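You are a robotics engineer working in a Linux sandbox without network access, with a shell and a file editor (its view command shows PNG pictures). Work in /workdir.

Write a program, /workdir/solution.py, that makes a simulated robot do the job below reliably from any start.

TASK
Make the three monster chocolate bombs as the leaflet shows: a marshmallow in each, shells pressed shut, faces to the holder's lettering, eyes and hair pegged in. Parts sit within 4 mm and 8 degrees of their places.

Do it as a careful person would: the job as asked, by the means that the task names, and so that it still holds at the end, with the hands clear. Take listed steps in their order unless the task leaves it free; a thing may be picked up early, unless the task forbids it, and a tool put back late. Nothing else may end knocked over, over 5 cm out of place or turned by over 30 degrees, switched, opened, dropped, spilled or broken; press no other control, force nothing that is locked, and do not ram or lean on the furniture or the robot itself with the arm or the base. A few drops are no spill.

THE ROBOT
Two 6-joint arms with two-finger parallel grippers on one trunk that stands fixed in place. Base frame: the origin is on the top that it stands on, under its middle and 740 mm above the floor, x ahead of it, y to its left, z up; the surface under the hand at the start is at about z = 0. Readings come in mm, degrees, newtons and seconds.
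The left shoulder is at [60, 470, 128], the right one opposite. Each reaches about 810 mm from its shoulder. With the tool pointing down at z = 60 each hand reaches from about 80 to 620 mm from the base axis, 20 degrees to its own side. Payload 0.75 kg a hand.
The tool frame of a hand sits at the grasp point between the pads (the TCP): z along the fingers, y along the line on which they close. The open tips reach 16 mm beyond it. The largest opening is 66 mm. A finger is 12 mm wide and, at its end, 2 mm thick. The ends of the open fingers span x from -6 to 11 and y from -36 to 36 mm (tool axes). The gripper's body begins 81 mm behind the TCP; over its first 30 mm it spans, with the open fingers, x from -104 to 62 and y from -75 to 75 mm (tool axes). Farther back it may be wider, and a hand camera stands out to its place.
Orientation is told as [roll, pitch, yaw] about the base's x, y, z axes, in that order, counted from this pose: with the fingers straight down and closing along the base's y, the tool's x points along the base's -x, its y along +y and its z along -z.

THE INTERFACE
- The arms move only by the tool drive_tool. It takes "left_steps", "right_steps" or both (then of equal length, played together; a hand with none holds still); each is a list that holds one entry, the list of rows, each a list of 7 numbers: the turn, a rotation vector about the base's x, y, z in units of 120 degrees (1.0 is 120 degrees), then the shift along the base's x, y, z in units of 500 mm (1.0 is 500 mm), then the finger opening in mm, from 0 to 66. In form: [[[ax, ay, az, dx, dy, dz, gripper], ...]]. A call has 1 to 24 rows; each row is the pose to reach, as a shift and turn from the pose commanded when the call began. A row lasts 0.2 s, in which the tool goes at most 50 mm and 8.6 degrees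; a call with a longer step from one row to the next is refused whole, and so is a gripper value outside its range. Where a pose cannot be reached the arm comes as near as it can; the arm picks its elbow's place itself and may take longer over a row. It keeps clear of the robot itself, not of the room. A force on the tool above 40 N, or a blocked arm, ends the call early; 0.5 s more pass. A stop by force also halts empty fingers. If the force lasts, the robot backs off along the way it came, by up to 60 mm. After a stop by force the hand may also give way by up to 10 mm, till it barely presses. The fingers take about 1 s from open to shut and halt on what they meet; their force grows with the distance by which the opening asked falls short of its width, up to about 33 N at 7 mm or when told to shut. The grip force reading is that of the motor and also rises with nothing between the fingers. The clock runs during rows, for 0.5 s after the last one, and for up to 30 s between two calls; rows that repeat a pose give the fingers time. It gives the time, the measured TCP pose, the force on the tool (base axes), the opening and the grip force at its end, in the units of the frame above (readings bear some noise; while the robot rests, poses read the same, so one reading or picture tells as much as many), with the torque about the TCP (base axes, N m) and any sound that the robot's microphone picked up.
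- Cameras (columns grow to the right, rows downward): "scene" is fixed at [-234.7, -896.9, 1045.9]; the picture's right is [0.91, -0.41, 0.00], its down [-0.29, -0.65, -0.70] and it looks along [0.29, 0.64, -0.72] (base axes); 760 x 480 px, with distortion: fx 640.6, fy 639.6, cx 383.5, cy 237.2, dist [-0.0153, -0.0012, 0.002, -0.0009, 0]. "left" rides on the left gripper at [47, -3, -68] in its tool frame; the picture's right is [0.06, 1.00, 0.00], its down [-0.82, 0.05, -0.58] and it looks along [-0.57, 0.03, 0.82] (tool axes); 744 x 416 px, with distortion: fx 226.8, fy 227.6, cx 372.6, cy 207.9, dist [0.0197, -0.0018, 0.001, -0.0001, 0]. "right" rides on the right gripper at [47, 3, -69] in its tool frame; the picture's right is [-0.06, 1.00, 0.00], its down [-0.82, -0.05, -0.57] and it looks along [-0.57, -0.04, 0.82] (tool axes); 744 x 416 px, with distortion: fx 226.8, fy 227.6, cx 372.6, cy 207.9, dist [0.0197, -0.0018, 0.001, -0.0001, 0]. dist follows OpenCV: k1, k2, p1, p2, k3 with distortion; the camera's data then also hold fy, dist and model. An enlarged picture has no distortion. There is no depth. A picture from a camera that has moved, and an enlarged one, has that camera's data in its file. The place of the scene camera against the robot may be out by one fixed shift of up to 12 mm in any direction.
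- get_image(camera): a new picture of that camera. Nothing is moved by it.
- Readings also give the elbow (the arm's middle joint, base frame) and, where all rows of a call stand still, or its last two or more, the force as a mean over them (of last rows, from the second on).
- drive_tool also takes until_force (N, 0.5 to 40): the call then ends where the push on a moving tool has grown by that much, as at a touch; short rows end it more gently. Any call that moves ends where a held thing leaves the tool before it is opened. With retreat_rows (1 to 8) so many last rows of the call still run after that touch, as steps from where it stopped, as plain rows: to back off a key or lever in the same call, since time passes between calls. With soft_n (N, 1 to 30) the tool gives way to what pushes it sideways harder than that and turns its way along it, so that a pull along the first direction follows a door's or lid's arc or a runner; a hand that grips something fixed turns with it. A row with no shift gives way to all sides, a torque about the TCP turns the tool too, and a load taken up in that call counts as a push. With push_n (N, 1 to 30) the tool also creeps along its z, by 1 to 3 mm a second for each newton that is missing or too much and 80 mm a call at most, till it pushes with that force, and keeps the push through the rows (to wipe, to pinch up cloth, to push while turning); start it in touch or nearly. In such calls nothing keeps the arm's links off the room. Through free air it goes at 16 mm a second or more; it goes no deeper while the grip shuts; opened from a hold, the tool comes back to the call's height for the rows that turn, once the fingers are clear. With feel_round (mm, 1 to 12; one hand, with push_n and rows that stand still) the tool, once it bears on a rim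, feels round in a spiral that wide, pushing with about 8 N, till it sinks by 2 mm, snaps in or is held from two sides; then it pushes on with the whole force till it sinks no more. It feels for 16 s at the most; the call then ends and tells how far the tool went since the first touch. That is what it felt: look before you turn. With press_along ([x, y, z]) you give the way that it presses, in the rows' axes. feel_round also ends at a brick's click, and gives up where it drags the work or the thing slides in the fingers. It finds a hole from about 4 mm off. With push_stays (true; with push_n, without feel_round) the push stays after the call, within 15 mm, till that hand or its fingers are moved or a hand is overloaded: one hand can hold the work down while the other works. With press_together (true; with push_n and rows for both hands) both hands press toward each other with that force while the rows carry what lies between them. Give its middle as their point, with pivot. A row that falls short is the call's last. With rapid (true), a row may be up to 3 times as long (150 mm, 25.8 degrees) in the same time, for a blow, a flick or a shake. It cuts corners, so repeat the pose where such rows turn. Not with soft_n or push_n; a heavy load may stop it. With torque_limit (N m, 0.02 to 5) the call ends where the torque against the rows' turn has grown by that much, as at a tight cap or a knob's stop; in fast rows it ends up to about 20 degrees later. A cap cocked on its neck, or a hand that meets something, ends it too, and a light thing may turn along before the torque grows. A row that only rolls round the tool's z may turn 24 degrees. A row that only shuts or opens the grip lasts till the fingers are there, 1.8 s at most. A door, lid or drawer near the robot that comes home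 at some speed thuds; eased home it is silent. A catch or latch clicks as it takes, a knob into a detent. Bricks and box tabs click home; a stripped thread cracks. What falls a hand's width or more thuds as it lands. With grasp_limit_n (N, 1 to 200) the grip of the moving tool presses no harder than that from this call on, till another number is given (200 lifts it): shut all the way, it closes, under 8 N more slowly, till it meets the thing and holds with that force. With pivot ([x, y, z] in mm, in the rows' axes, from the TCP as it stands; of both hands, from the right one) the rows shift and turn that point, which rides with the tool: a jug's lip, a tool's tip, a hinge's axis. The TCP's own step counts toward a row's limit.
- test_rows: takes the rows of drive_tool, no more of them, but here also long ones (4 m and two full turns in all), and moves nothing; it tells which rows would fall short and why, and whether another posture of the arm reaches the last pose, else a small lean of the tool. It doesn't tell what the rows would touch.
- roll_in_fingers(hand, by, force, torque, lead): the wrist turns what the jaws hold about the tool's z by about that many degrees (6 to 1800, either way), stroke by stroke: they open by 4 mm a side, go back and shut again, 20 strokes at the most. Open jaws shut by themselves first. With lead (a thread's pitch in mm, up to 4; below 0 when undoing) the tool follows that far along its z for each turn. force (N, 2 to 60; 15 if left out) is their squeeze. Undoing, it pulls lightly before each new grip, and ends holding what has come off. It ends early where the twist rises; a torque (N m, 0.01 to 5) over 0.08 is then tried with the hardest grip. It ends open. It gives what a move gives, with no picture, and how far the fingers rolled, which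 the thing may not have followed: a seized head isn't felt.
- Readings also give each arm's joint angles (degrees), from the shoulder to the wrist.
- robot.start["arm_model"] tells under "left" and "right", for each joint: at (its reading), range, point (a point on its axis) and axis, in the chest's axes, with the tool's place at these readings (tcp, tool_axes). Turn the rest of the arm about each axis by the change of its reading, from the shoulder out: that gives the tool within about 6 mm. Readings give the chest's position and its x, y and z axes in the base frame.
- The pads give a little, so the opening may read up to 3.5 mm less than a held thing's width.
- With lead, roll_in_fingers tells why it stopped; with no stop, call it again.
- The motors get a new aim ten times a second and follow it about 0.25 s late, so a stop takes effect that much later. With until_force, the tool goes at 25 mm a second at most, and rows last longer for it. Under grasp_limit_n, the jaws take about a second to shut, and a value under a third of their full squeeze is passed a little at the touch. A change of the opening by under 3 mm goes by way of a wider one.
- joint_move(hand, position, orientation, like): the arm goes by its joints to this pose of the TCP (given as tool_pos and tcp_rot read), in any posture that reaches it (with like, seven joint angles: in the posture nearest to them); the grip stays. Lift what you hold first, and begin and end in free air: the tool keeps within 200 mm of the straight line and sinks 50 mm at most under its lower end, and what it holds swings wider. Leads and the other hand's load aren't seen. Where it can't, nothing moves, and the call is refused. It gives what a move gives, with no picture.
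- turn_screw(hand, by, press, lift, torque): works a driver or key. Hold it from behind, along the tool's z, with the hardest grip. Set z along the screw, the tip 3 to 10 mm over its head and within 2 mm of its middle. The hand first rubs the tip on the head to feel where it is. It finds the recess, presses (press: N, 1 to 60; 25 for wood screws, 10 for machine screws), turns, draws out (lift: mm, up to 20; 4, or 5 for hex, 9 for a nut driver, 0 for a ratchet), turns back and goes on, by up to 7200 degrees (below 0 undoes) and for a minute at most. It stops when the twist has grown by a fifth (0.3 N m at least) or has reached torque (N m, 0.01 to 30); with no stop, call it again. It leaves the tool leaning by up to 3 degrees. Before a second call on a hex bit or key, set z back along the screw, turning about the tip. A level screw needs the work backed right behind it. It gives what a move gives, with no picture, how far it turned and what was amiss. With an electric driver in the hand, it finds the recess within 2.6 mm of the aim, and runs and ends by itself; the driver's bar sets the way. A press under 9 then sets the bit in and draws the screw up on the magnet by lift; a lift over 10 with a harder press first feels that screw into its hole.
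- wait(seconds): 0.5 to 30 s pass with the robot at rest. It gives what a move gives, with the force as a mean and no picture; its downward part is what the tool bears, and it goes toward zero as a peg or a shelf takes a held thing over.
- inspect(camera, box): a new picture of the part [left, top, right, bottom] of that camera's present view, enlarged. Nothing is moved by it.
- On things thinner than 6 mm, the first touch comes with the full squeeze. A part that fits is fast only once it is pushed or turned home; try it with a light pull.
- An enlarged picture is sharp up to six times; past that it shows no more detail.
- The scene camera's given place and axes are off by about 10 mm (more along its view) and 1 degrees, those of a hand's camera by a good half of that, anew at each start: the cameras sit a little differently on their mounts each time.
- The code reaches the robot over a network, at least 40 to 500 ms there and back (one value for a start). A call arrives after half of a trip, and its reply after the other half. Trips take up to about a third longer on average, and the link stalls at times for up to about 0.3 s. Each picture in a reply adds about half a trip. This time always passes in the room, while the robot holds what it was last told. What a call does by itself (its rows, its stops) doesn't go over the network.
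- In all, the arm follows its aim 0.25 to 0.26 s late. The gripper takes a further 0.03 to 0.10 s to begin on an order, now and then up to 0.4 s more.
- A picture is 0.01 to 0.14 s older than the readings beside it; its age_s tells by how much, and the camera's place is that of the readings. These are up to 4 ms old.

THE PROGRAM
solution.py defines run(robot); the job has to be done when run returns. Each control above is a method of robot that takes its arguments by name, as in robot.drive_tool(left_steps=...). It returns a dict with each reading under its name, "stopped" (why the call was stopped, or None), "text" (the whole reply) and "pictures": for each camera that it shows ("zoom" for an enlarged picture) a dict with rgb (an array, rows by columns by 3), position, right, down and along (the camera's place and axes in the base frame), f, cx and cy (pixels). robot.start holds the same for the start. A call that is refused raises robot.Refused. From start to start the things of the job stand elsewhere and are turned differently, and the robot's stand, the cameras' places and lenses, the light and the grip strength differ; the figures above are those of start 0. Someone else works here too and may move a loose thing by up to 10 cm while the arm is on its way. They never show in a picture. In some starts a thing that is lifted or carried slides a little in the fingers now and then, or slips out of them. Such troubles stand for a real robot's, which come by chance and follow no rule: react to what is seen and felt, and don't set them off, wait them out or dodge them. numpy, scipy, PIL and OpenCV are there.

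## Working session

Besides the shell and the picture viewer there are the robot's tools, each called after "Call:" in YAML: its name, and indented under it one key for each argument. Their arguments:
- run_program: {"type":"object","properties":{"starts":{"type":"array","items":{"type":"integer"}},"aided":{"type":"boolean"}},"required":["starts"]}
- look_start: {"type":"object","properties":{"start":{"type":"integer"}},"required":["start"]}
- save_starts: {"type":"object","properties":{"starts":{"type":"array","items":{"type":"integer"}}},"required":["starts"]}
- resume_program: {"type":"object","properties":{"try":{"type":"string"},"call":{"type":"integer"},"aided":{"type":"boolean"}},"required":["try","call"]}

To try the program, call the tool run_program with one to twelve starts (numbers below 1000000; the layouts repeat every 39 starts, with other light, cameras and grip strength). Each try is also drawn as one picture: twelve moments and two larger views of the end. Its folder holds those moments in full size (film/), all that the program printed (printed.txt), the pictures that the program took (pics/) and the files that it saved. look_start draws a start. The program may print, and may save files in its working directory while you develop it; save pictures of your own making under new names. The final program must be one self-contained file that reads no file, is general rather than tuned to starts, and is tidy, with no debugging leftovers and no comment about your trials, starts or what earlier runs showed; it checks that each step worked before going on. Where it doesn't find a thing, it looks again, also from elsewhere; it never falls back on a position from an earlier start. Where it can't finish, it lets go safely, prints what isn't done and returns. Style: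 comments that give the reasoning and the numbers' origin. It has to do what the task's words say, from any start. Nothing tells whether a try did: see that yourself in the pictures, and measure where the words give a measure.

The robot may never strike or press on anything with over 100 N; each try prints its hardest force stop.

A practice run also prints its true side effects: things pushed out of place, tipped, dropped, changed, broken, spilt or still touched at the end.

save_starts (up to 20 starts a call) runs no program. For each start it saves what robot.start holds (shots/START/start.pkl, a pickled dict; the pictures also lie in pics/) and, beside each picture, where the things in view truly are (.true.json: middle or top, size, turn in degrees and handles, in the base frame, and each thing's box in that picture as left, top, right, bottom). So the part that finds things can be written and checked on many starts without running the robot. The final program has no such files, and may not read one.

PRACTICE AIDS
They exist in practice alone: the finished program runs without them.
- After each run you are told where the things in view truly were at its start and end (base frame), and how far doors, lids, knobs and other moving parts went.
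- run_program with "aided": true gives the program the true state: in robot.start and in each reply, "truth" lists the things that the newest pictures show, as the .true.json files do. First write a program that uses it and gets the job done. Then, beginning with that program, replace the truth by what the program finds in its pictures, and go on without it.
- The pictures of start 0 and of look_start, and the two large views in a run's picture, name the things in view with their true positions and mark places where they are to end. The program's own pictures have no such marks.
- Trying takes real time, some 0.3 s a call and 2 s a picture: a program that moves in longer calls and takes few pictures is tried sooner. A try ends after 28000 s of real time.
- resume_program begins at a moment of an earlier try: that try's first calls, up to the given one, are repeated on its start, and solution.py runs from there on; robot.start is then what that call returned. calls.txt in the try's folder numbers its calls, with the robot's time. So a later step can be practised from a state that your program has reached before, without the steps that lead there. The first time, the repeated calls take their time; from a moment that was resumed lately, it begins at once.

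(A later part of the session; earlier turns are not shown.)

```bash
cd /workdir && cat src/a_geom.py src/b_arm.py
```

```text
"""Builds three monster chocolate bombs with two soft arms and their hand cameras.

Lengths are in mm, angles in degrees, forces in N. A pose is a 4 x 4 matrix in the base frame.
"""
from collections import namedtuple
from contextlib import suppress

import cv2
import numpy as np
from scipy.optimize import least_squares
from scipy.spatial.transform import Rotation

X, Y, Z = np.eye(3)


class Trouble(Exception):
    """A step did not work out; the caller may look again and retry it."""


# ---------------------------------------------------------------- geometry

def norm(v):
    return np.linalg.norm(v, axis=-1)


def unit(v):
    return np.asarray(v, float) / np.maximum(norm(v), 1e-9)[..., None]


def angle(a, b):
    return np.degrees(np.arccos(np.clip((unit(a) * unit(b)).sum(-1), -1, 1)))


def wrap(degrees):
    return (degrees + 180) % 360 - 180


def shift(p):
    """The pose(s) that only move by p."""
    p = np.asarray(p, float)
    T = np.broadcast_to(np.eye(4), p.shape[:-1] + (4, 4)).copy()
    T[..., :3, 3] = p
    return T


def turn(axis, degrees=1.0):
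    """The pose(s) that only turn, by the rotation vector axis * degrees."""
    v = np.radians(np.asarray(degrees, float)[..., None] * axis)
    T = shift(0 * v)
    T[..., :3, :3] = Rotation.from_rotvec(v.reshape(-1, 3)).as_matrix().reshape(v.shape + (3,))
    return T


def inverse(T):
    return np.linalg.inv(T)


def place(T):
    return T[..., :3, 3]


def axis_of(T):
    return T[..., :3, 2]


def apply(T, points):
    """Points (n x 3) given in the frame(s) T, told in the outer frame."""
    return np.asarray(points, float) @ np.swapaxes(T[..., :3, :3], -1, -2) + T[..., None, :3, 3]


def rotation_between(A, B):
    return Rotation.from_matrix(B[..., :3, :3] @ np.swapaxes(A[..., :3, :3], -1, -2)).as_rotvec(degrees=True)


def twist_between(A, B):
    return np.r_[place(B) - place(A), rotation_between(A, B)]


def leverage(levers, normals):
    """How far points move along their normals per mm of shift and per degree of turn."""
    return np.c_[normals, np.radians(np.cross(levers, normals))]


def nudged(T, twist):
    """T moved by twist[:3] and turned about its own origin by twist[3:], both in base axes."""
    return shift(place(T) + twist[:3]) @ turn(twist[3:]) @ shift(-place(T)) @ T


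def tipped_to(T, direction):
    """T turned about its origin, the shortest way, till its z runs along direction."""
    hinge = np.cross(axis_of(T), direction)
    hinge = unit(hinge) if norm(hinge) > 1e-6 else T[:3, 0]
    return nudged(T, np.r_[0, 0, 0, hinge * angle(axis_of(T), direction)])


def heading(v):
    return np.degrees(np.arctan2(v[..., 1], v[..., 0]))


def downward(yaw, pitch=0.0):
    """Tool turn with the fingers down; a positive pitch swings the camera over them."""
    return turn(Z, yaw) @ turn(Y, np.add(pitch, 180))


def ring(radius, height, count=48, centre=(0, 0)):
    a = np.arange(count) * 2 * np.pi / count
    return np.c_[centre[0] + radius * np.cos(a), centre[1] + radius * np.sin(a), np.full(count, height)]


def grid(*axes):
    return np.stack(np.meshgrid(*axes, indexing='ij'), -1).reshape(-1, len(axes)).astype(float)


# ---------------------------------------------------------------- the arms

# Link lengths as robot.start["arm_model"] gives them.
UPPER_ARM = np.array([59.5, 0, 300])
FOREARM = 300.0
WRIST_TO_TCP = 199.85
# Joint ranges less room for lag; elbow and wrist also stay off their stretched positions.
JOINT_LOW = np.array([-150, -98, 14, -120, 14, -166])
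JOINT_HIGH = np.array([150, 65, 165, 120, 120, 166])
# Measured on the arm: degrees that a joint yields per N m, and that friction holds it back.
COMPLIANCE = np.array([0.6, 0.2, 0.2, 1.0, 0.8, 1.0])
FRICTION = np.array([0.2, 0.5, 0.42, 0.13, 0.17, 0.3])
SAG_SHARE = 0.7
OPEN = 66.0
# Friction alone shows as up to 4 N in the upward force of a free descent; this much is a touch.
TOUCH = 6.0
# The middle of the fingers' ends in the tool frame, as the hand camera shows them.
TIP = np.array([3.5, 0, 16.0])


class Chain:
    """Kinematics of one arm. A posture is its six joint angles; the third of the seven read is fixed."""

    def __init__(self, hand):
        self.side = -1 if hand == 'left' else 1
        self.base = shift([60.0, -470.0 * self.side, 128.0])

    def frames(self, q):
        """The frames of the six joints and of the tool, for one or many postures."""
        q = np.moveaxis(np.asarray(q, float), -1, 0)
        steps = (self.base @ turn(Z, self.side * q[0]), turn(Y, q[1]),
                 shift(UPPER_ARM) @ turn(Y, q[2]), shift(FOREARM * Z) @ turn(Z, self.side * q[3]),
                 turn(Y, q[4]), turn(Z, self.side * q[5]), shift(WRIST_TO_TCP * Z))
        frames = [steps[0]]
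        for step in steps[1:]:
            frames.append(frames[-1] @ step)
        return frames

    def forward(self, q):
        return self.frames(q)[-1]

    def solve(self, T):
        """The elbow-up posture(s) for tool pose(s) T; NaN where out of reach."""
        T = inverse(self.base) @ T
        wrist = place(T) - WRIST_TO_TCP * axis_of(T)
        span, upper = norm(wrist), norm(UPPER_ARM)
        waist, slope = heading(wrist), angle(wrist, Z)
        with np.errstate(invalid='ignore'):
            at_shoulder = np.degrees(np.arccos((upper**2 + span**2 - FOREARM**2) / (2 * upper * span)))
            at_wrist = np.degrees(np.arccos((FOREARM**2 + span**2 - upper**2) / (2 * FOREARM * span)))
        lift, fore = slope - at_shoulder - angle(UPPER_ARM, Z), slope + at_wrist
        M = turn(Y, -np.nan_to_num(fore)) @ turn(Z, -waist) @ T
        return np.stack([self.side * waist, lift, fore - lift, self.side * heading(axis_of(M)),
                         angle(axis_of(M), Z), self.side * heading(M[..., 2, :2] * [-1, 1])], -1)

    def leeway(self, q):
        """Degrees to the nearest joint limit; below 0 where the posture is not to be had."""
        return np.nan_to_num(np.minimum(q - JOINT_LOW, JOINT_HIGH - q).min(-1), nan=-99)

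    def jacobian(self, q, point=None):
        """Shift of a point (default: the TCP) and turn of the tool per degree of each joint."""
        frames = self.frames(q)
        point = place(frames[-1]) if point is None else point
        axes = np.array([F[:3, 1] if j in (1, 2, 4) else self.side * F[:3, 2] for j, F in enumerate(frames[:6])])
        levers = point - np.array([place(F) for F in frames[:6]])
        return np.c_[np.radians(np.cross(axes, levers)), axes].T

    def give(self, q, point, force):
        """Degrees by which each joint yields to a force at a point."""
        return COMPLIANCE * (np.degrees(self.jacobian(q, point)[:3].T) @ force) / 1000

    def sag(self, q):
        """Yield under the weights of upper arm, forearm and hand (N, fitted to the readings)."""
        frames = self.frames(q)
        weights = ((1, 0.7 * UPPER_ARM, 8), (2, 170 * Z, 8.3), (5, [-15, 0, 75], 8.8))
        return SAG_SHARE * sum(self.give(q, apply(frames[j], [at])[0], -weight * Z) * (np.arange(6) <= j)
                               for j, at, weight in weights)


class Arm(Chain):
    """The true arm, with moves that allow for its sag and friction.

    self.told is the arm that the readings describe; the true one differs by its joints' zero
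    errors, the place of its base and the mount of its camera, which are all calibrated.
    """

    def __init__(self, robot, hand):
        super().__init__(hand)
        self.robot, self.hand, self.told = robot, hand, Chain(hand)
        self.zero_error = np.zeros(6)
        self.take(robot.start)
        self.told_mount = inverse(self.told.forward(self.read)) @ camera_pose(robot.start['pictures'][hand])
        self.mount = self.finger_mount = self.told_mount
        self.opening = float(np.clip(self.gap, 0, OPEN))
        self.aim = self.read - self.sag(self.read)
        self.bias, self.lead = np.zeros((2, 6))
        self.snapped = False
        self.lens = robot.start['pictures'][hand]

    def take(self, reply):
        """Keep the readings. The TCP's place is read finer than the joints, so it refines them."""
        q = np.delete(reply[self.hand + '_joint angles'], 2)
        J = self.told.jacobian(q)[:3]
        miss = reply[self.hand + '_tool_pos'] - place(self.told.forward(q))
        self.read = q + J.T @ np.linalg.solve(J @ J.T + np.eye(3), miss)
        self.gap = reply[self.hand + '_finger_gap']
        self.force = np.array(reply.get(self.hand + '_mean force') or reply[self.hand + '_contact_force'])

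    @property
    def joints(self):
        return self.read + self.zero_error

    @property
    def pose(self):
        return self.forward(self.joints)

    @property
    def tip(self):
        return apply(self.pose, [TIP])[0]

    @property
    def touching(self):
        return self.force[2] > TOUCH

    def send(self, aims, opening=None, **options):
        """Drive through postures of the motors' aim, 24 rows a call, and listen for a snap."""
        self.opening = self.opening if opening is None else float(np.clip(opening, 0, OPEN))
        for first in range(0, len(aims), 24):
            start, poses = self.told.forward(self.aim), self.told.forward(aims[first:first + 24])
            rows = np.c_[rotation_between(start, poses) / 120, (place(poses) - place(start)) / 500,
                         np.full(len(poses), self.opening)]
            try:
                reply = self.robot.drive_tool(**{self.hand + '_steps': [rows.tolist()]}, **options)
            except self.robot.Refused as refusal:
                raise Trouble(f'a move was refused: {refusal}') from refusal
            self.take(reply)
            self.snapped |= any(line.startswith('heard') and 'snap' in line for line in reply['text'].splitlines())
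            # After a stop the robot takes the measured pose as its aim.
            self.aim = self.read.copy() if reply['stopped'] else np.array(aims[first:first + 24][-1])
            if reply['stopped']:
                raise Trouble(reply['stopped'])

    def rows_through(self, aims, pace):
        """Rows from the present aim through these aims, easing in and out.

        At pace 1 a row goes 46 mm or 8 degrees, just inside what the robot accepts.
        """
        corners = np.array([self.aim, *aims])
        fine = np.concatenate([np.linspace(a, b, 24) for a, b in zip(corners, corners[1:])])
        poses = self.forward(fine)
        steps = np.maximum(norm(np.diff(place(poses), axis=0)) / 46,
                           norm(rotation_between(poses[:-1], poses[1:])) / 8)
        along = np.r_[0, np.cumsum(steps + 1e-9)] / pace
        count = int(np.ceil(along[-1]))
        speeds = np.r_[0.5, np.ones(count - 1), 0.5, 0.2] if along[-1] > 0.6 else np.ones(1)
        stations = np.cumsum(speeds) / speeds.sum() * along[-1]
        return np.array([np.interp(stations, along, column) for column in fine.T]).T

    def drive(self, postures, opening=None, pace=1.0, push=None):
        """Go through true postures. push is the force with which the fingertips are to bear down.

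        Each joint is aimed ahead by its sag and by its friction in the direction it is to go.
        What is left over after a free move is learnt as a bias for the next one.
        """
        before, aims = self.read, []
        lead = np.clip(self.aim - self.read + self.sag(self.read) - self.bias, -FRICTION, FRICTION)
        for q in np.array(postures) - self.zero_error:
            travel = q - before
            lead = np.clip(lead + 12 * FRICTION * travel, -FRICTION, FRICTION)
            aims.append(q - self.sag(q) + lead + self.bias)
            before = q
        if push:
            aims[-1] = aims[-1] + self.give(postures[-1], self.tip, -push * Z)
        rows, self.lead = self.rows_through(aims, pace), lead
        self.send(np.r_[rows, np.tile(rows[-1], (1 if push is None else 2, 1))], opening)
        if push is None and not self.touching:
            lag = self.aim - self.read + self.sag(self.read) - self.bias
            expected = np.where(abs(travel) > 0.2, lead, np.clip(lag, -FRICTION, FRICTION))
            self.bias = np.clip(self.bias + 0.75 * (lag - expected), -4, 4)

    def reach(self, T):
        q = self.solve(T)
        if self.leeway(q) < -4:
            raise Trouble(f"a place is out of the {self.hand} arm's reach")
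        return q

    def posture_near(self, T):
        """The posture for a tool pose close by, sparing the joints that move least exactly.

        Waist and roll make no short moves, and shoulder and elbow no short ones back. The other
        joints make up for them at the fingertips, at the price of a slight turn.
        """
        q = self.reach(T)
        back = (q - self.joints) * self.lead < 0
        still = (abs(q - self.joints) < 0.8) & [True, back[1], back[2], False, False, True]
        J = self.jacobian(q, apply(T, [TIP])[0]) * np.array([1, 1, 1, 0.3, 0.3, 0.3])[:, None]
        change = np.where(still, self.joints - q, 0)
        change[~still] = np.linalg.lstsq(J[:, ~still], -J @ change, rcond=None)[0]
        return q + change

    def miss(self, T):
        return apply(T, [TIP])[0] - self.tip

    def above(self, T):
        return -self.miss(T)[2]

    def nudge(self, miss):
        """Make good a sideways miss of the fingertips with the wrist alone, which has the least friction."""
        wrist = [3, 4]
        J = self.jacobian(self.joints, self.tip)[:2, wrist]
        change = np.zeros(6)
        change[wrist] = np.clip(np.linalg.solve(J.T @ J + 0.3 * np.eye(2), J.T @ miss[:2]), -1.5, 1.5)
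        turned = change * self.lead < 0
        ahead = np.where(turned, np.clip(6 * change, -1, 1) * FRICTION, 0)
        self.lead = self.lead + 2 * ahead
        self.send([self.aim + change + ahead] * 2)

    def descend(self, T, tolerance):
        """Come down onto a pose in ever shorter steps, each making good the last one's error.

        The first step ends straight down, so that all joints have taken up their friction in
        the right sense. A touch ends the descent.
        """
        self.drive([self.reach(shift(height * Z) @ T) for height in (25, 12.5)], pace=0.45)
        for height in (4.5, 0, 0):
            if not self.touching and self.above(T) > height + 1.3:
                self.drive([self.posture_near(shift(height * Z) @ T)], pace=0.12)
        for _ in range(4):
            if not self.touching and norm(self.miss(T)[:2]) > tolerance:
                self.nudge(self.miss(T))
        self.ease()

    def bear_down(self, T, force):
        """Go down to a pose and up to 5 mm past it, till the hand bears with this force or a snap is heard."""
        push, self.snapped = 0, False
        for _ in range(12):
            height = self.above(T)
            if self.force[2] > force or push > force + 9 or height < -5 or self.snapped:
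                break
            self.drive([self.posture_near(shift((height - np.clip(height, 0, 4)) * Z) @ T)], pace=0.1, push=push)
            push += 3 * (height - self.above(T) < 1.5)
        self.ease()

    def ease(self):
        """Stop pressing on whatever the hand touches."""
        if self.touching:
            self.drive([self.joints], pace=0.2, push=0)

    def grip(self, opening, **options):
        """Move only the fingers."""
        self.send([self.aim] * 3, opening, **options)


def camera_pose(picture):
    T = shift(picture['position'])
    T[:3, :3] = Rotation.from_matrix(np.transpose([picture[k] for k in ('right', 'down', 'along')])).as_matrix()
    return T
```

```bash
cd /workdir && cat src/c_view.py src/d_shapes.py
```

```text
# ---------------------------------------------------------------- pictures and edges

# Channels are weighted sums of log R, G, B, so brightness and colour cast only add a constant.
LIGHT = (0.33, 0.34, 0.33)
DARK = (-0.33, -0.34, -0.33)
WHITE = (1.4, 0, -0.4)
BLUE = (-1, 0, 1)
WARM = (1, 0, -1)
TINTS = {'green': (-1, 2, -1), 'orange': WARM, 'purple': (1, -2, 1)}
# A white part is lighter than the ground where lit and darker where shaded, so any change counts.
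ANY = ((0.58, 0, 0), (0, 0.58, 0), (0, 0, 0.58))


def step_between(inner, outer, channel):
    return norm(inner - outer) if channel is ANY else inner - outer


def finger_section(back, gap):
    """Corners of the +y finger's cross-section, so far behind its 9.8 x 1.4 end, in the tool frame."""
    return TIP + np.array([[x, gap / 2 + y, -back] for x in (4.9 + 0.204 * back, -4.9 - 0.363 * back)
                           for y in (0.103 * back, 1.43 + 0.444 * back)])


def sample(image, pixels, method=cv2.INTER_LINEAR):
    """Values of an image at an array of pixel positions; 0 outside it."""
    flat = np.clip(pixels, -9, 9999).astype(np.float32).reshape(-1, 2)
    padded = np.r_[flat, np.zeros((-len(flat) % 256 + 256, 2), np.float32)].reshape(-1, 256, 2)
    values = cv2.remap(image, padded, None, method)
    return values.reshape((-1,) + image.shape[2:])[:len(flat)].reshape(pixels.shape[:-1] + image.shape[2:])


class View:
    """A hand camera's picture, free of distortion, and the place that it was taken from."""

    def __init__(self, picture, arm):
        self.rgb, self.f = picture['rgb'], picture['f']
        self.centre = np.array([picture['cx'], picture['cy']])
        self.filled = np.pad(np.ones(np.subtract(self.rgb.shape[:2], 4), np.uint8), 2)
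        if 'dist' in picture:
            lens, ideal = (np.array([[self.f, 0, picture['cx']], [0, fy, picture['cy']], [0, 0, 1]])
                           for fy in (picture['fy'], self.f))
            self.rgb, self.filled = (cv2.undistort(image, lens, np.array(picture['dist']), None, ideal)
                                     for image in (self.rgb, self.filled))
        # Free fingers stand where they were told to, which is surer than their reading.
        self.arm, self.gap = arm, arm.opening if abs(arm.gap - arm.opening) < 1.2 else arm.gap
        self.read = arm.told.solve(camera_pose(picture) @ inverse(arm.told_mount))
        self.channels = {}
        self.locate()

    def locate(self):
        """Apply the arm's present calibration, and mask what its fingers hide."""
        self.tool = self.arm.forward(self.read + self.arm.zero_error)
        self.pose = self.tool @ self.arm.mount
        self.clear = self.filled.copy()
        # Behind its taper a finger swells toward the camera.
        root = grid([-30, 21], self.gap / 2 + np.array([3, 24]), [-36])
        knuckle = grid([-30, 31], self.gap / 2 + np.array([3, 60]), [-48, -62])
        for side in (1, -1):
            for piece in (np.r_[finger_section(0, self.gap), finger_section(48, self.gap)],
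                          np.r_[finger_section(40, self.gap), root], np.r_[root, knuckle]):
                self.hide(apply(self.tool, piece * [1, side, 1]), 0.5)

    def hide(self, points, margin):
        """Mask the outline of a convex thing, widened by so many mm."""
        outline = cv2.convexHull(np.clip(self.project(points), -9999, 9999).astype(np.int32))
        cv2.fillConvexPoly(self.clear, outline, 0)
        cv2.polylines(self.clear, [outline], True, 0, int(2 * margin * self.f / 90) + 2)

    def channel(self, weights):
        if weights not in self.channels:
            smooth = cv2.GaussianBlur(self.rgb.astype(np.float32), (0, 0), 0.6 + self.f / 1500)
            self.channels[weights] = np.log(smooth + 8) @ np.float32(weights)
        return self.channels[weights]

    def local(self, points):
        return (points - place(self.pose)) @ self.pose[:3, :3]

    def project(self, points):
        local = self.local(np.asarray(points, float))
        return local[..., :2] / np.maximum(local[..., 2:], 2) * self.f + self.centre

    def rays(self, pixels):
        flat = (np.asarray(pixels) - self.centre) / self.f
        return np.concatenate([flat, np.ones_like(flat[..., :1])], -1) @ self.pose[:3, :3].T

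    def at_height(self, pixels, height):
        rays = self.rays(pixels)
        return place(self.pose) + rays * (height - self.pose[2, 3]) / np.minimum(rays[..., 2:], -1e-3)

    def sees(self, points):
        return sample(self.clear, self.project(points), cv2.INTER_NEAREST) > 0

    def values(self, weights, points):
        return sample(self.channel(weights), self.project(points))


class Edges:
    """Model points, each paired with the edge that a picture shows nearest to it.

    An edge and the camera span a plane, on which the model point ought to lie. planes holds
    their normals in the camera's frame, so a misfit comes out in mm at the thing itself.
    """

    def __init__(self, view, T, points, outward, weights, channel, reach, mask=None):
        world = apply(T, points)
        pixels, depth = view.project(world), np.maximum(view.local(world)[:, 2], 2)
        spacing = np.maximum(reach * view.f / depth / 8, 0.5 + view.f / 2000)
        stations = np.arange(-10, 11)
        lines = pixels[:, None] + (spacing[:, None] * stations)[..., None] * outward[:, None]
        beside = (outward[:, ::-1] * [1, -1])[:, None] * (1 + view.f / 1000)
        profile = sum(sample(view.channel(channel), lines + k * beside) for k in (-1, 0, 1)) / 3
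        shown = sample(view.clear if mask is None else mask, lines, cv2.INTER_NEAREST) > 0
        drop = step_between(profile[:, :-2], profile[:, 2:], channel) * shown[:, :-2] * shown[:, 2:]
        peak = (drop[:, 1:-1] >= drop[:, :-2]) & (drop[:, 1:-1] >= drop[:, 2:])
        nearness = np.exp(-0.5 * (stations[2:-2] * (spacing * depth / view.f)[:, None] / (0.7 * reach)) ** 2)
        best = np.argmax(np.sqrt(np.maximum(drop[:, 1:-1], 0)) * peak * nearness, 1)
        before, at, after = (drop[np.arange(len(best)), best + k] for k in range(3))
        offset = best - 8 + np.clip((before - after) / np.minimum(2 * (before - 2 * at + after), -1e-9), -0.5, 0.5)
        found = (pixels + (offset * spacing)[:, None] * outward - view.centre) / view.f
        planes = np.c_[outward, -(outward * found).sum(1)]
        keep = shown[:, 8:13].all(1) & (depth > 15)
        self.view, self.points, self.planes = view, points[keep], unit(planes[keep])
        self.worth = weights[keep]
        # A step of 2 % in the channel is grain; from 8 % on it is a sure edge.
        self.weights = self.worth * np.clip((at[keep] - 0.02) / 0.06, 0, 1)

    def misfit(self, T, camera=None):
        camera = self.view.pose if camera is None else camera
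        return (((apply(T, self.points) - place(camera)) @ camera[:3, :3]) * self.planes).sum(1)


def along_line(view, T, line, spacing):
    """Evenly spaced points of a model's polyline, with its left-hand normals in the picture."""
    pixels = view.project(apply(T, line))
    length = np.r_[0, np.cumsum(norm(np.diff(line, axis=0)) + 1e-9)]
    stations = np.arange(spacing / 2, length[-1], spacing)
    piece = np.searchsorted(length, stations) - 1
    points = np.array([np.interp(stations, length, column) for column in line.T]).T
    return points, unit(np.diff(pixels, axis=0))[piece][:, ::-1] * [1, -1]


class Shape:
    """A thing as convex pieces, which give its outline, and marks drawn on it.

    A mark is (polyline, channel, weight, facing): seen from where facing points, the line runs
    clockwise round the area that is the stronger in that channel. With no facing it lies on a
    ball about the origin. A weight, and the trust in the outline, may be a function of the
    points and the camera's place.
    """

    def __init__(self, pieces, channel, spacing, marks=(), trust=1.0):
        self.pieces, self.channel, self.spacing, self.marks = pieces, channel, spacing, marks
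        self.trust = trust
        self.points = np.concatenate(pieces)

    def outline(self, view, T):
        hulls = [piece[cv2.convexHull(np.float32(view.project(apply(T, piece))), returnPoints=False)[:, 0]]
                 for piece in self.pieces]
        corners = [view.project(apply(T, hull)) for hull in hulls]
        found = []
        for i, hull in enumerate(hulls):
            points, outward = along_line(view, T, np.r_[hull, hull[:1]], self.spacing)
            pixels, free = view.project(apply(T, points)), np.ones(len(points), bool)
            for other in corners[:i] + corners[i + 1:]:
                sides = unit(np.roll(other, -1, 0) - other)[:, ::-1] * [1, -1]
                free &= ((pixels[:, None] - other) * sides).sum(2).max(1) > 2
            found.append((points[free], outward[free]))
        return [np.concatenate(part) for part in zip(*found)]

    def lines(self, view, T):
        """The edges that this view should show: points, outward normals, weights and channel."""
        eye = apply(inverse(T), [place(view.pose)])[0]
        found = [(*self.outline(view, T), self.trust, self.channel)]
        for line, channel, weight, facing in self.marks:
            spacing = min(self.spacing, norm(np.diff(line, axis=0)).sum() / 20)
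            points, outward = along_line(view, T, line, spacing)
            seen = angle(points if facing is None else facing, eye - points) < 72
            if seen.any():
                found.append((points[seen], outward[seen], weight, channel))
        return [(points, outward, weight(points, eye) if callable(weight) else np.full(len(points), weight), channel)
                for points, outward, weight, channel in found]

    def edges(self, view, T, reach):
        return [Edges(view, T, *line, reach) for line in self.lines(view, T)]


def fit(shape, T, views, reaches, spread, prior=None, slack=0.0):
    """Pull pose T onto the edges in the views. Returns the pose and the share of edges that agree.

    spread is how far the pose may plausibly lie from the prior (three shifts and three turns in
    base axes, or a 6 x 6 covariance). Each view before the last may be off by slack mm.
    """
    prior = T if prior is None else prior
    count = 6 + 3 * (len(views) - 1)
    stiffness = np.eye(count) / max(slack, 0.01) ** 2
    stiffness[:6, :6] = np.diag(1 / np.square(spread)) if np.ndim(spread) == 1 else np.linalg.inv(spread)
    offsets, agreement = np.zeros((len(views), 3)), 0.0
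    for reach in reaches:
        found = [(i, edges) for i, view in enumerate(views) for edges in shape.edges(view, shift(offsets[i]) @ T, reach)]
        weights, worth = (np.concatenate([getattr(edges, name) for _, edges in found]) for name in ('weights', 'worth'))
        if weights.sum() < 6:
            return T, 0.0
        for _ in range(4):
            misfit = np.concatenate([edges.misfit(shift(offsets[i]) @ T) for i, edges in found])
            rows = []
            for i, edges in found:
                normals = edges.planes @ edges.view.pose[:3, :3].T
                rows.append(np.c_[leverage(edges.points @ T[:3, :3].T, normals), np.kron(np.eye(len(views))[i, :-1], normals)])
            J = np.concatenate(rows)
            # An edge point is good to about 0.25 mm; those far from the rest count little.
            pull = weights / (1 + (misfit / (0.3 * reach)) ** 2) / (0.25**2 + (0.2 * reach) ** 2)
            state = np.r_[twist_between(prior, T), offsets[:-1].ravel()]
            step = -np.linalg.solve(J.T @ (J * pull[:, None]) + stiffness, J.T @ (pull * misfit) + stiffness @ state)
            T = nudged(T, step[:6])
            offsets[:-1] += step[6:].reshape(-1, 3)
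        agreement = (weights / (1 + (misfit / (0.35 * reach)) ** 4)).sum() / worth.sum()
    return T, agreement



def contrast(shape, T, view, shifts, width):
    """For each shift of pose T: how strongly the picture steps across the model's edges.

    Returns the sum over the edge points in view and their count; width is the tolerance in mm.
    """
    total, count = np.zeros((2, len(shifts)))
    for points, outward, weights, channel in shape.lines(view, T):
        world = apply(T, points)
        across = outward * (width * view.f / np.maximum(view.local(world)[:, 2:], 15))
        pixels = view.project(world + shifts[:, None])
        shown = weights * np.minimum(*(sample(view.clear, pixels + k * across, cv2.INTER_NEAREST) for k in (-1, 1)))
        step = step_between(*(sample(view.channel(channel), pixels + k * across) for k in (-1, 1)), channel)
        total, count = total + (np.tanh(step / 0.25) * shown).sum(1), count + shown.sum(1)
    return np.array([total, count])

# ---------------------------------------------------------------- the things, as measured from pictures

MAT_TOP = 12.0
SHELL = 27.5
CASE_PITCH = 85.0
# The leaflet's order, from the left as one reads the holder's lettering.
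COLOURS = ('green', 'orange', 'purple')


def box(length, width, low, high):
    return grid([-length / 2, length / 2], [-width / 2, width / 2], [low, high])


def lathe(*profile, count=48, centre=(0, 0)):
    """Points of a round piece from its (radius, height) profile."""
    return np.concatenate([ring(radius, height, count, centre) for radius, height in profile])


def circle(radius, height, centre=(0, 0)):
    """A closed line round a disc that faces up."""
    points = ring(radius, height, 48, centre)[::-1]
    return np.r_[points, points[:1]]


def rectangle(length, width, height):
    return np.array([[x * length / 2, y * width / 2, height] for x, y in ((1, 1), (1, -1), (-1, -1), (-1, 1), (1, 1))])


def slab(length, width, height, channel, spacing, marks=()):
    """A flat box, matched by its top. An edge with a side wall in view is the less sure one."""
    half = np.array([length, width]) / 2

    def trust(points, eye):
        on_edge = abs(points[:, :2]) > half - 0.01
        wall_shows = (on_edge & (np.sign(points[:, :2]) * eye[:2] > half)).any(1)
        return np.where(wall_shows, 0.15, 1.0)
    shape = Shape([box(length, width, 0, 0)], channel, spacing, marks, trust=trust)
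    shape.size = np.array([length, width, height])
    return shape


# Holder: origin on top of its plate, x along the cases, the lettering on the -y side.
CASES = np.array([k * CASE_PITCH * X for k in (-1, 0, 1)])
HOLDER = slab(259.5, 99.3, 12, WARM, 7)
LETTERING = box(156, 19, 0, 0) - 41.5 * Y
BOARD_HOLES = grid([-48.2, 0, 48.2], [-42, 0, 42], [0])
BOARD = slab(137, 125.5, 13, WARM, 7, [(circle(2.5, 0, hole), DARK, 1.0, Z) for hole in BOARD_HOLES])
MAT = slab(327.3, 777.5, MAT_TOP, BLUE, 20)
# The leaflet is an A3 sheet that leans back; its origin is the middle of its lower edge.
LEAFLET_LEAN = turn(Y, -61) @ shift([148.5, 0, 0])
LEAFLET = slab(297, 420, 6, LIGHT, 12)

# Parts: z runs along the axis as in the finished bomb. The origin is the foot, for a face its equator.
PEG_LENGTH = 8.0
PEG = lathe((1.2, 0), (2.5, 2), (2.5, 8), count=16)
EYE = Shape([lathe((7.1, 8), (7.45, 8.5), (7.45, 15), (5.5, 17)), PEG], ANY, 1.0,
            [(circle(3.5, 17.1), DARK, 1.0, Z)])


def side_on(eye):
    """0 for a tuft seen from above, where its glossy cup mirrors the ground; 1 from 45 degrees on."""
    return np.clip((angle(eye, Z) - 25) / 20, 0, 1)


def tuft_outline(points, eye):
    """The hair is ragged, and the cup's lower edge shows only from the side."""
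    return np.select([points[:, 2] > 15.5, points[:, 2] < 14], [0.4, 0.1 + 0.9 * side_on(eye)], 1.0)


def tuft_rim(points, eye):
    """From above, the cup's dark rim shows on the side where no hair hides it."""
    return (points[:, :2] @ eye[:2] > 0) * (1 - side_on(eye))


TUFT = Shape([lathe((7.35, 8), (7.35, 15.3)), lathe((5.9, 15.3), (6.4, 22.6)), PEG], DARK, 1.0,
             [(circle(7.1, 15.3), DARK, tuft_rim, Z)], tuft_outline)
MARSHMALLOW = Shape([lathe((9.2, 0), (10.5, 1.4), (10.9, 7), (10.9, 13), (10.5, 18.6), (9.2, 20))], ANY, 1.3)

BOWL_HEIGHT = 23.0
LIP = 5.0
# Where the pegs go, from a face's origin with x toward its mouth: two eyes and the hair.
SOCKETS = np.array([[4.3, 9.5, 28.4], [4.3, -9.5, 28.4], [-13.2, 0, 28.4]])


def on_dome(x, y):
    """The middle of a line of icing on a face, given as seen from above."""
    return np.c_[x, y, np.sqrt((SHELL + 0.8) ** 2 - x**2 - y**2)]


def stroke(line, half_width, weight):
    """The two edges of a dark line on a face, as marks."""
    side = half_width * unit(np.cross(np.gradient(line, axis=0), line))
    return [(edge, DARK, weight, None) for edge in (line - side, (line + side)[::-1])]


MOUTH = on_dome(18.76 - 1.5 * np.cos(np.linspace(0, 5 * np.pi, 41)), np.linspace(11, -11, 41))
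SCAR = on_dome(np.linspace(-13.9, -1.9, 9), np.linspace(-15.5, -18.5, 9))
STITCHES = [on_dome(np.linspace(x, x - 1.25, 4), np.linspace(y, y - 4.5, 4)) for x, y in ((-9.6, -14.45), (-4.55, -15.6))]


def dome(sign, height):
    return lathe(*[(np.sqrt(SHELL**2 - h**2), sign * h) for h in height * np.sin(np.radians(np.arange(0, 91, 7.5)))], count=72)


def bowl_shape(colour):
    return Shape([dome(-1, BOWL_HEIGHT) + BOWL_HEIGHT * Z], TINTS[colour], 2.5,
                 [(circle(24.5, BOWL_HEIGHT), DARK, 0.5, Z)])


def face_shape(colour):
    bosses = [lathe((5.6, 20), (5.6, z), count=24, centre=(x, y)) for x, y, z in SOCKETS]
    icing = stroke(MOUTH, 0.9, 1.0) + stroke(SCAR, 0.7, 0.6) + [mark for line in STITCHES for mark in stroke(line, 0.65, 0.15)]
    return Shape([dome(1, SHELL), *bosses], TINTS[colour], 2.5, icing)


DOMES = {colour: Shape([dome(1, SHELL)], TINTS[colour], 2.5) for colour in COLOURS}


def solid(radius, low, high, centre=(0, 0), hollow=0.0, rounding=0.0):
    """An upright cylinder, tube or ball for the clearance checks."""
    inner = hollow or -radius
    return np.array([*centre, (low + high) / 2, (radius + inner) / 2, (radius - inner) / 2, (high - low) / 2, rounding])


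class Kind:
    """What the program knows of one sort of part.

    family is what it looks like from afar; rests are the tilts at which it can lie. grip gives
    the height at which the fingers cross its axis when they come from above it, at 45, 90 and
    135 degrees, and from its foot; force is the squeeze. usual is the share of its edges that
    agree in a sound match.
    """

    def __init__(self, name, family, shape, width, solids, rests, grip, force):
        self.name, self.family, self.shape, self.width, self.solids = name, family, shape, width, solids
        self.rests, self.grip, self.force = rests, grip, force
        self.faced = name.endswith('face shell')
        self.pegged = shape in (EYE, TUFT)
        self.usual = 0.7 if shape is TUFT else 0.78 if self.faced else 0.85
        self.foot, self.top = min(s[2] - s[5] for s in solids), shape.points[:, 2].max()
        self.middle = (self.foot + self.top) / 2 * Z
        self.bounds = lathe((width / 2 + 2, self.foot - 1), (width / 2 + 2, self.top + 1), count=12)


EYES = Kind('eye', 'white', EYE, 15, [solid(7.5, 8, 18), solid(2.5, 0, 8)],
            (0, 52, 90, 123, 180), (11.7, 13.5, 11.5, 10, 12), 30)
TUFTS = Kind('hair tuft', 'dark', TUFT, 15, [solid(7.5, 8, 23), solid(2.5, 0, 8)],
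             (0, 52, 90, 180), (11.7, 13.5, 12.5, 12, 13), 30)
MARSHMALLOWS = Kind('marshmallow', 'white', MARSHMALLOW, 22, [solid(11, 0, 20)], (0, 90), (14, 14, 10, 6, 6), 10)
BOWLS = {colour: Kind(colour + ' bottom shell', colour, bowl_shape(colour), 55,
                      [solid(SHELL, 12, BOWL_HEIGHT, hollow=24), solid(24, 0, 12, hollow=18), solid(18, 0, 6)],
                      (0, 20, 35), (21, 24, 20, 20, 20), 12) for colour in COLOURS}
FACES = {colour: Kind(colour + ' face shell', colour, face_shape(colour), 55,
                      [solid(0, 0, 0, rounding=SHELL), solid(24, -LIP, 0)] + [solid(5.7, 20, z, (x, y)) for x, y, z in SOCKETS],
                      (0,), (4.3, 7, 4, 4, 4), 12) for colour in COLOURS}
KINDS = [*BOWLS.values(), MARSHMALLOWS, *FACES.values(), EYES, TUFTS]
```

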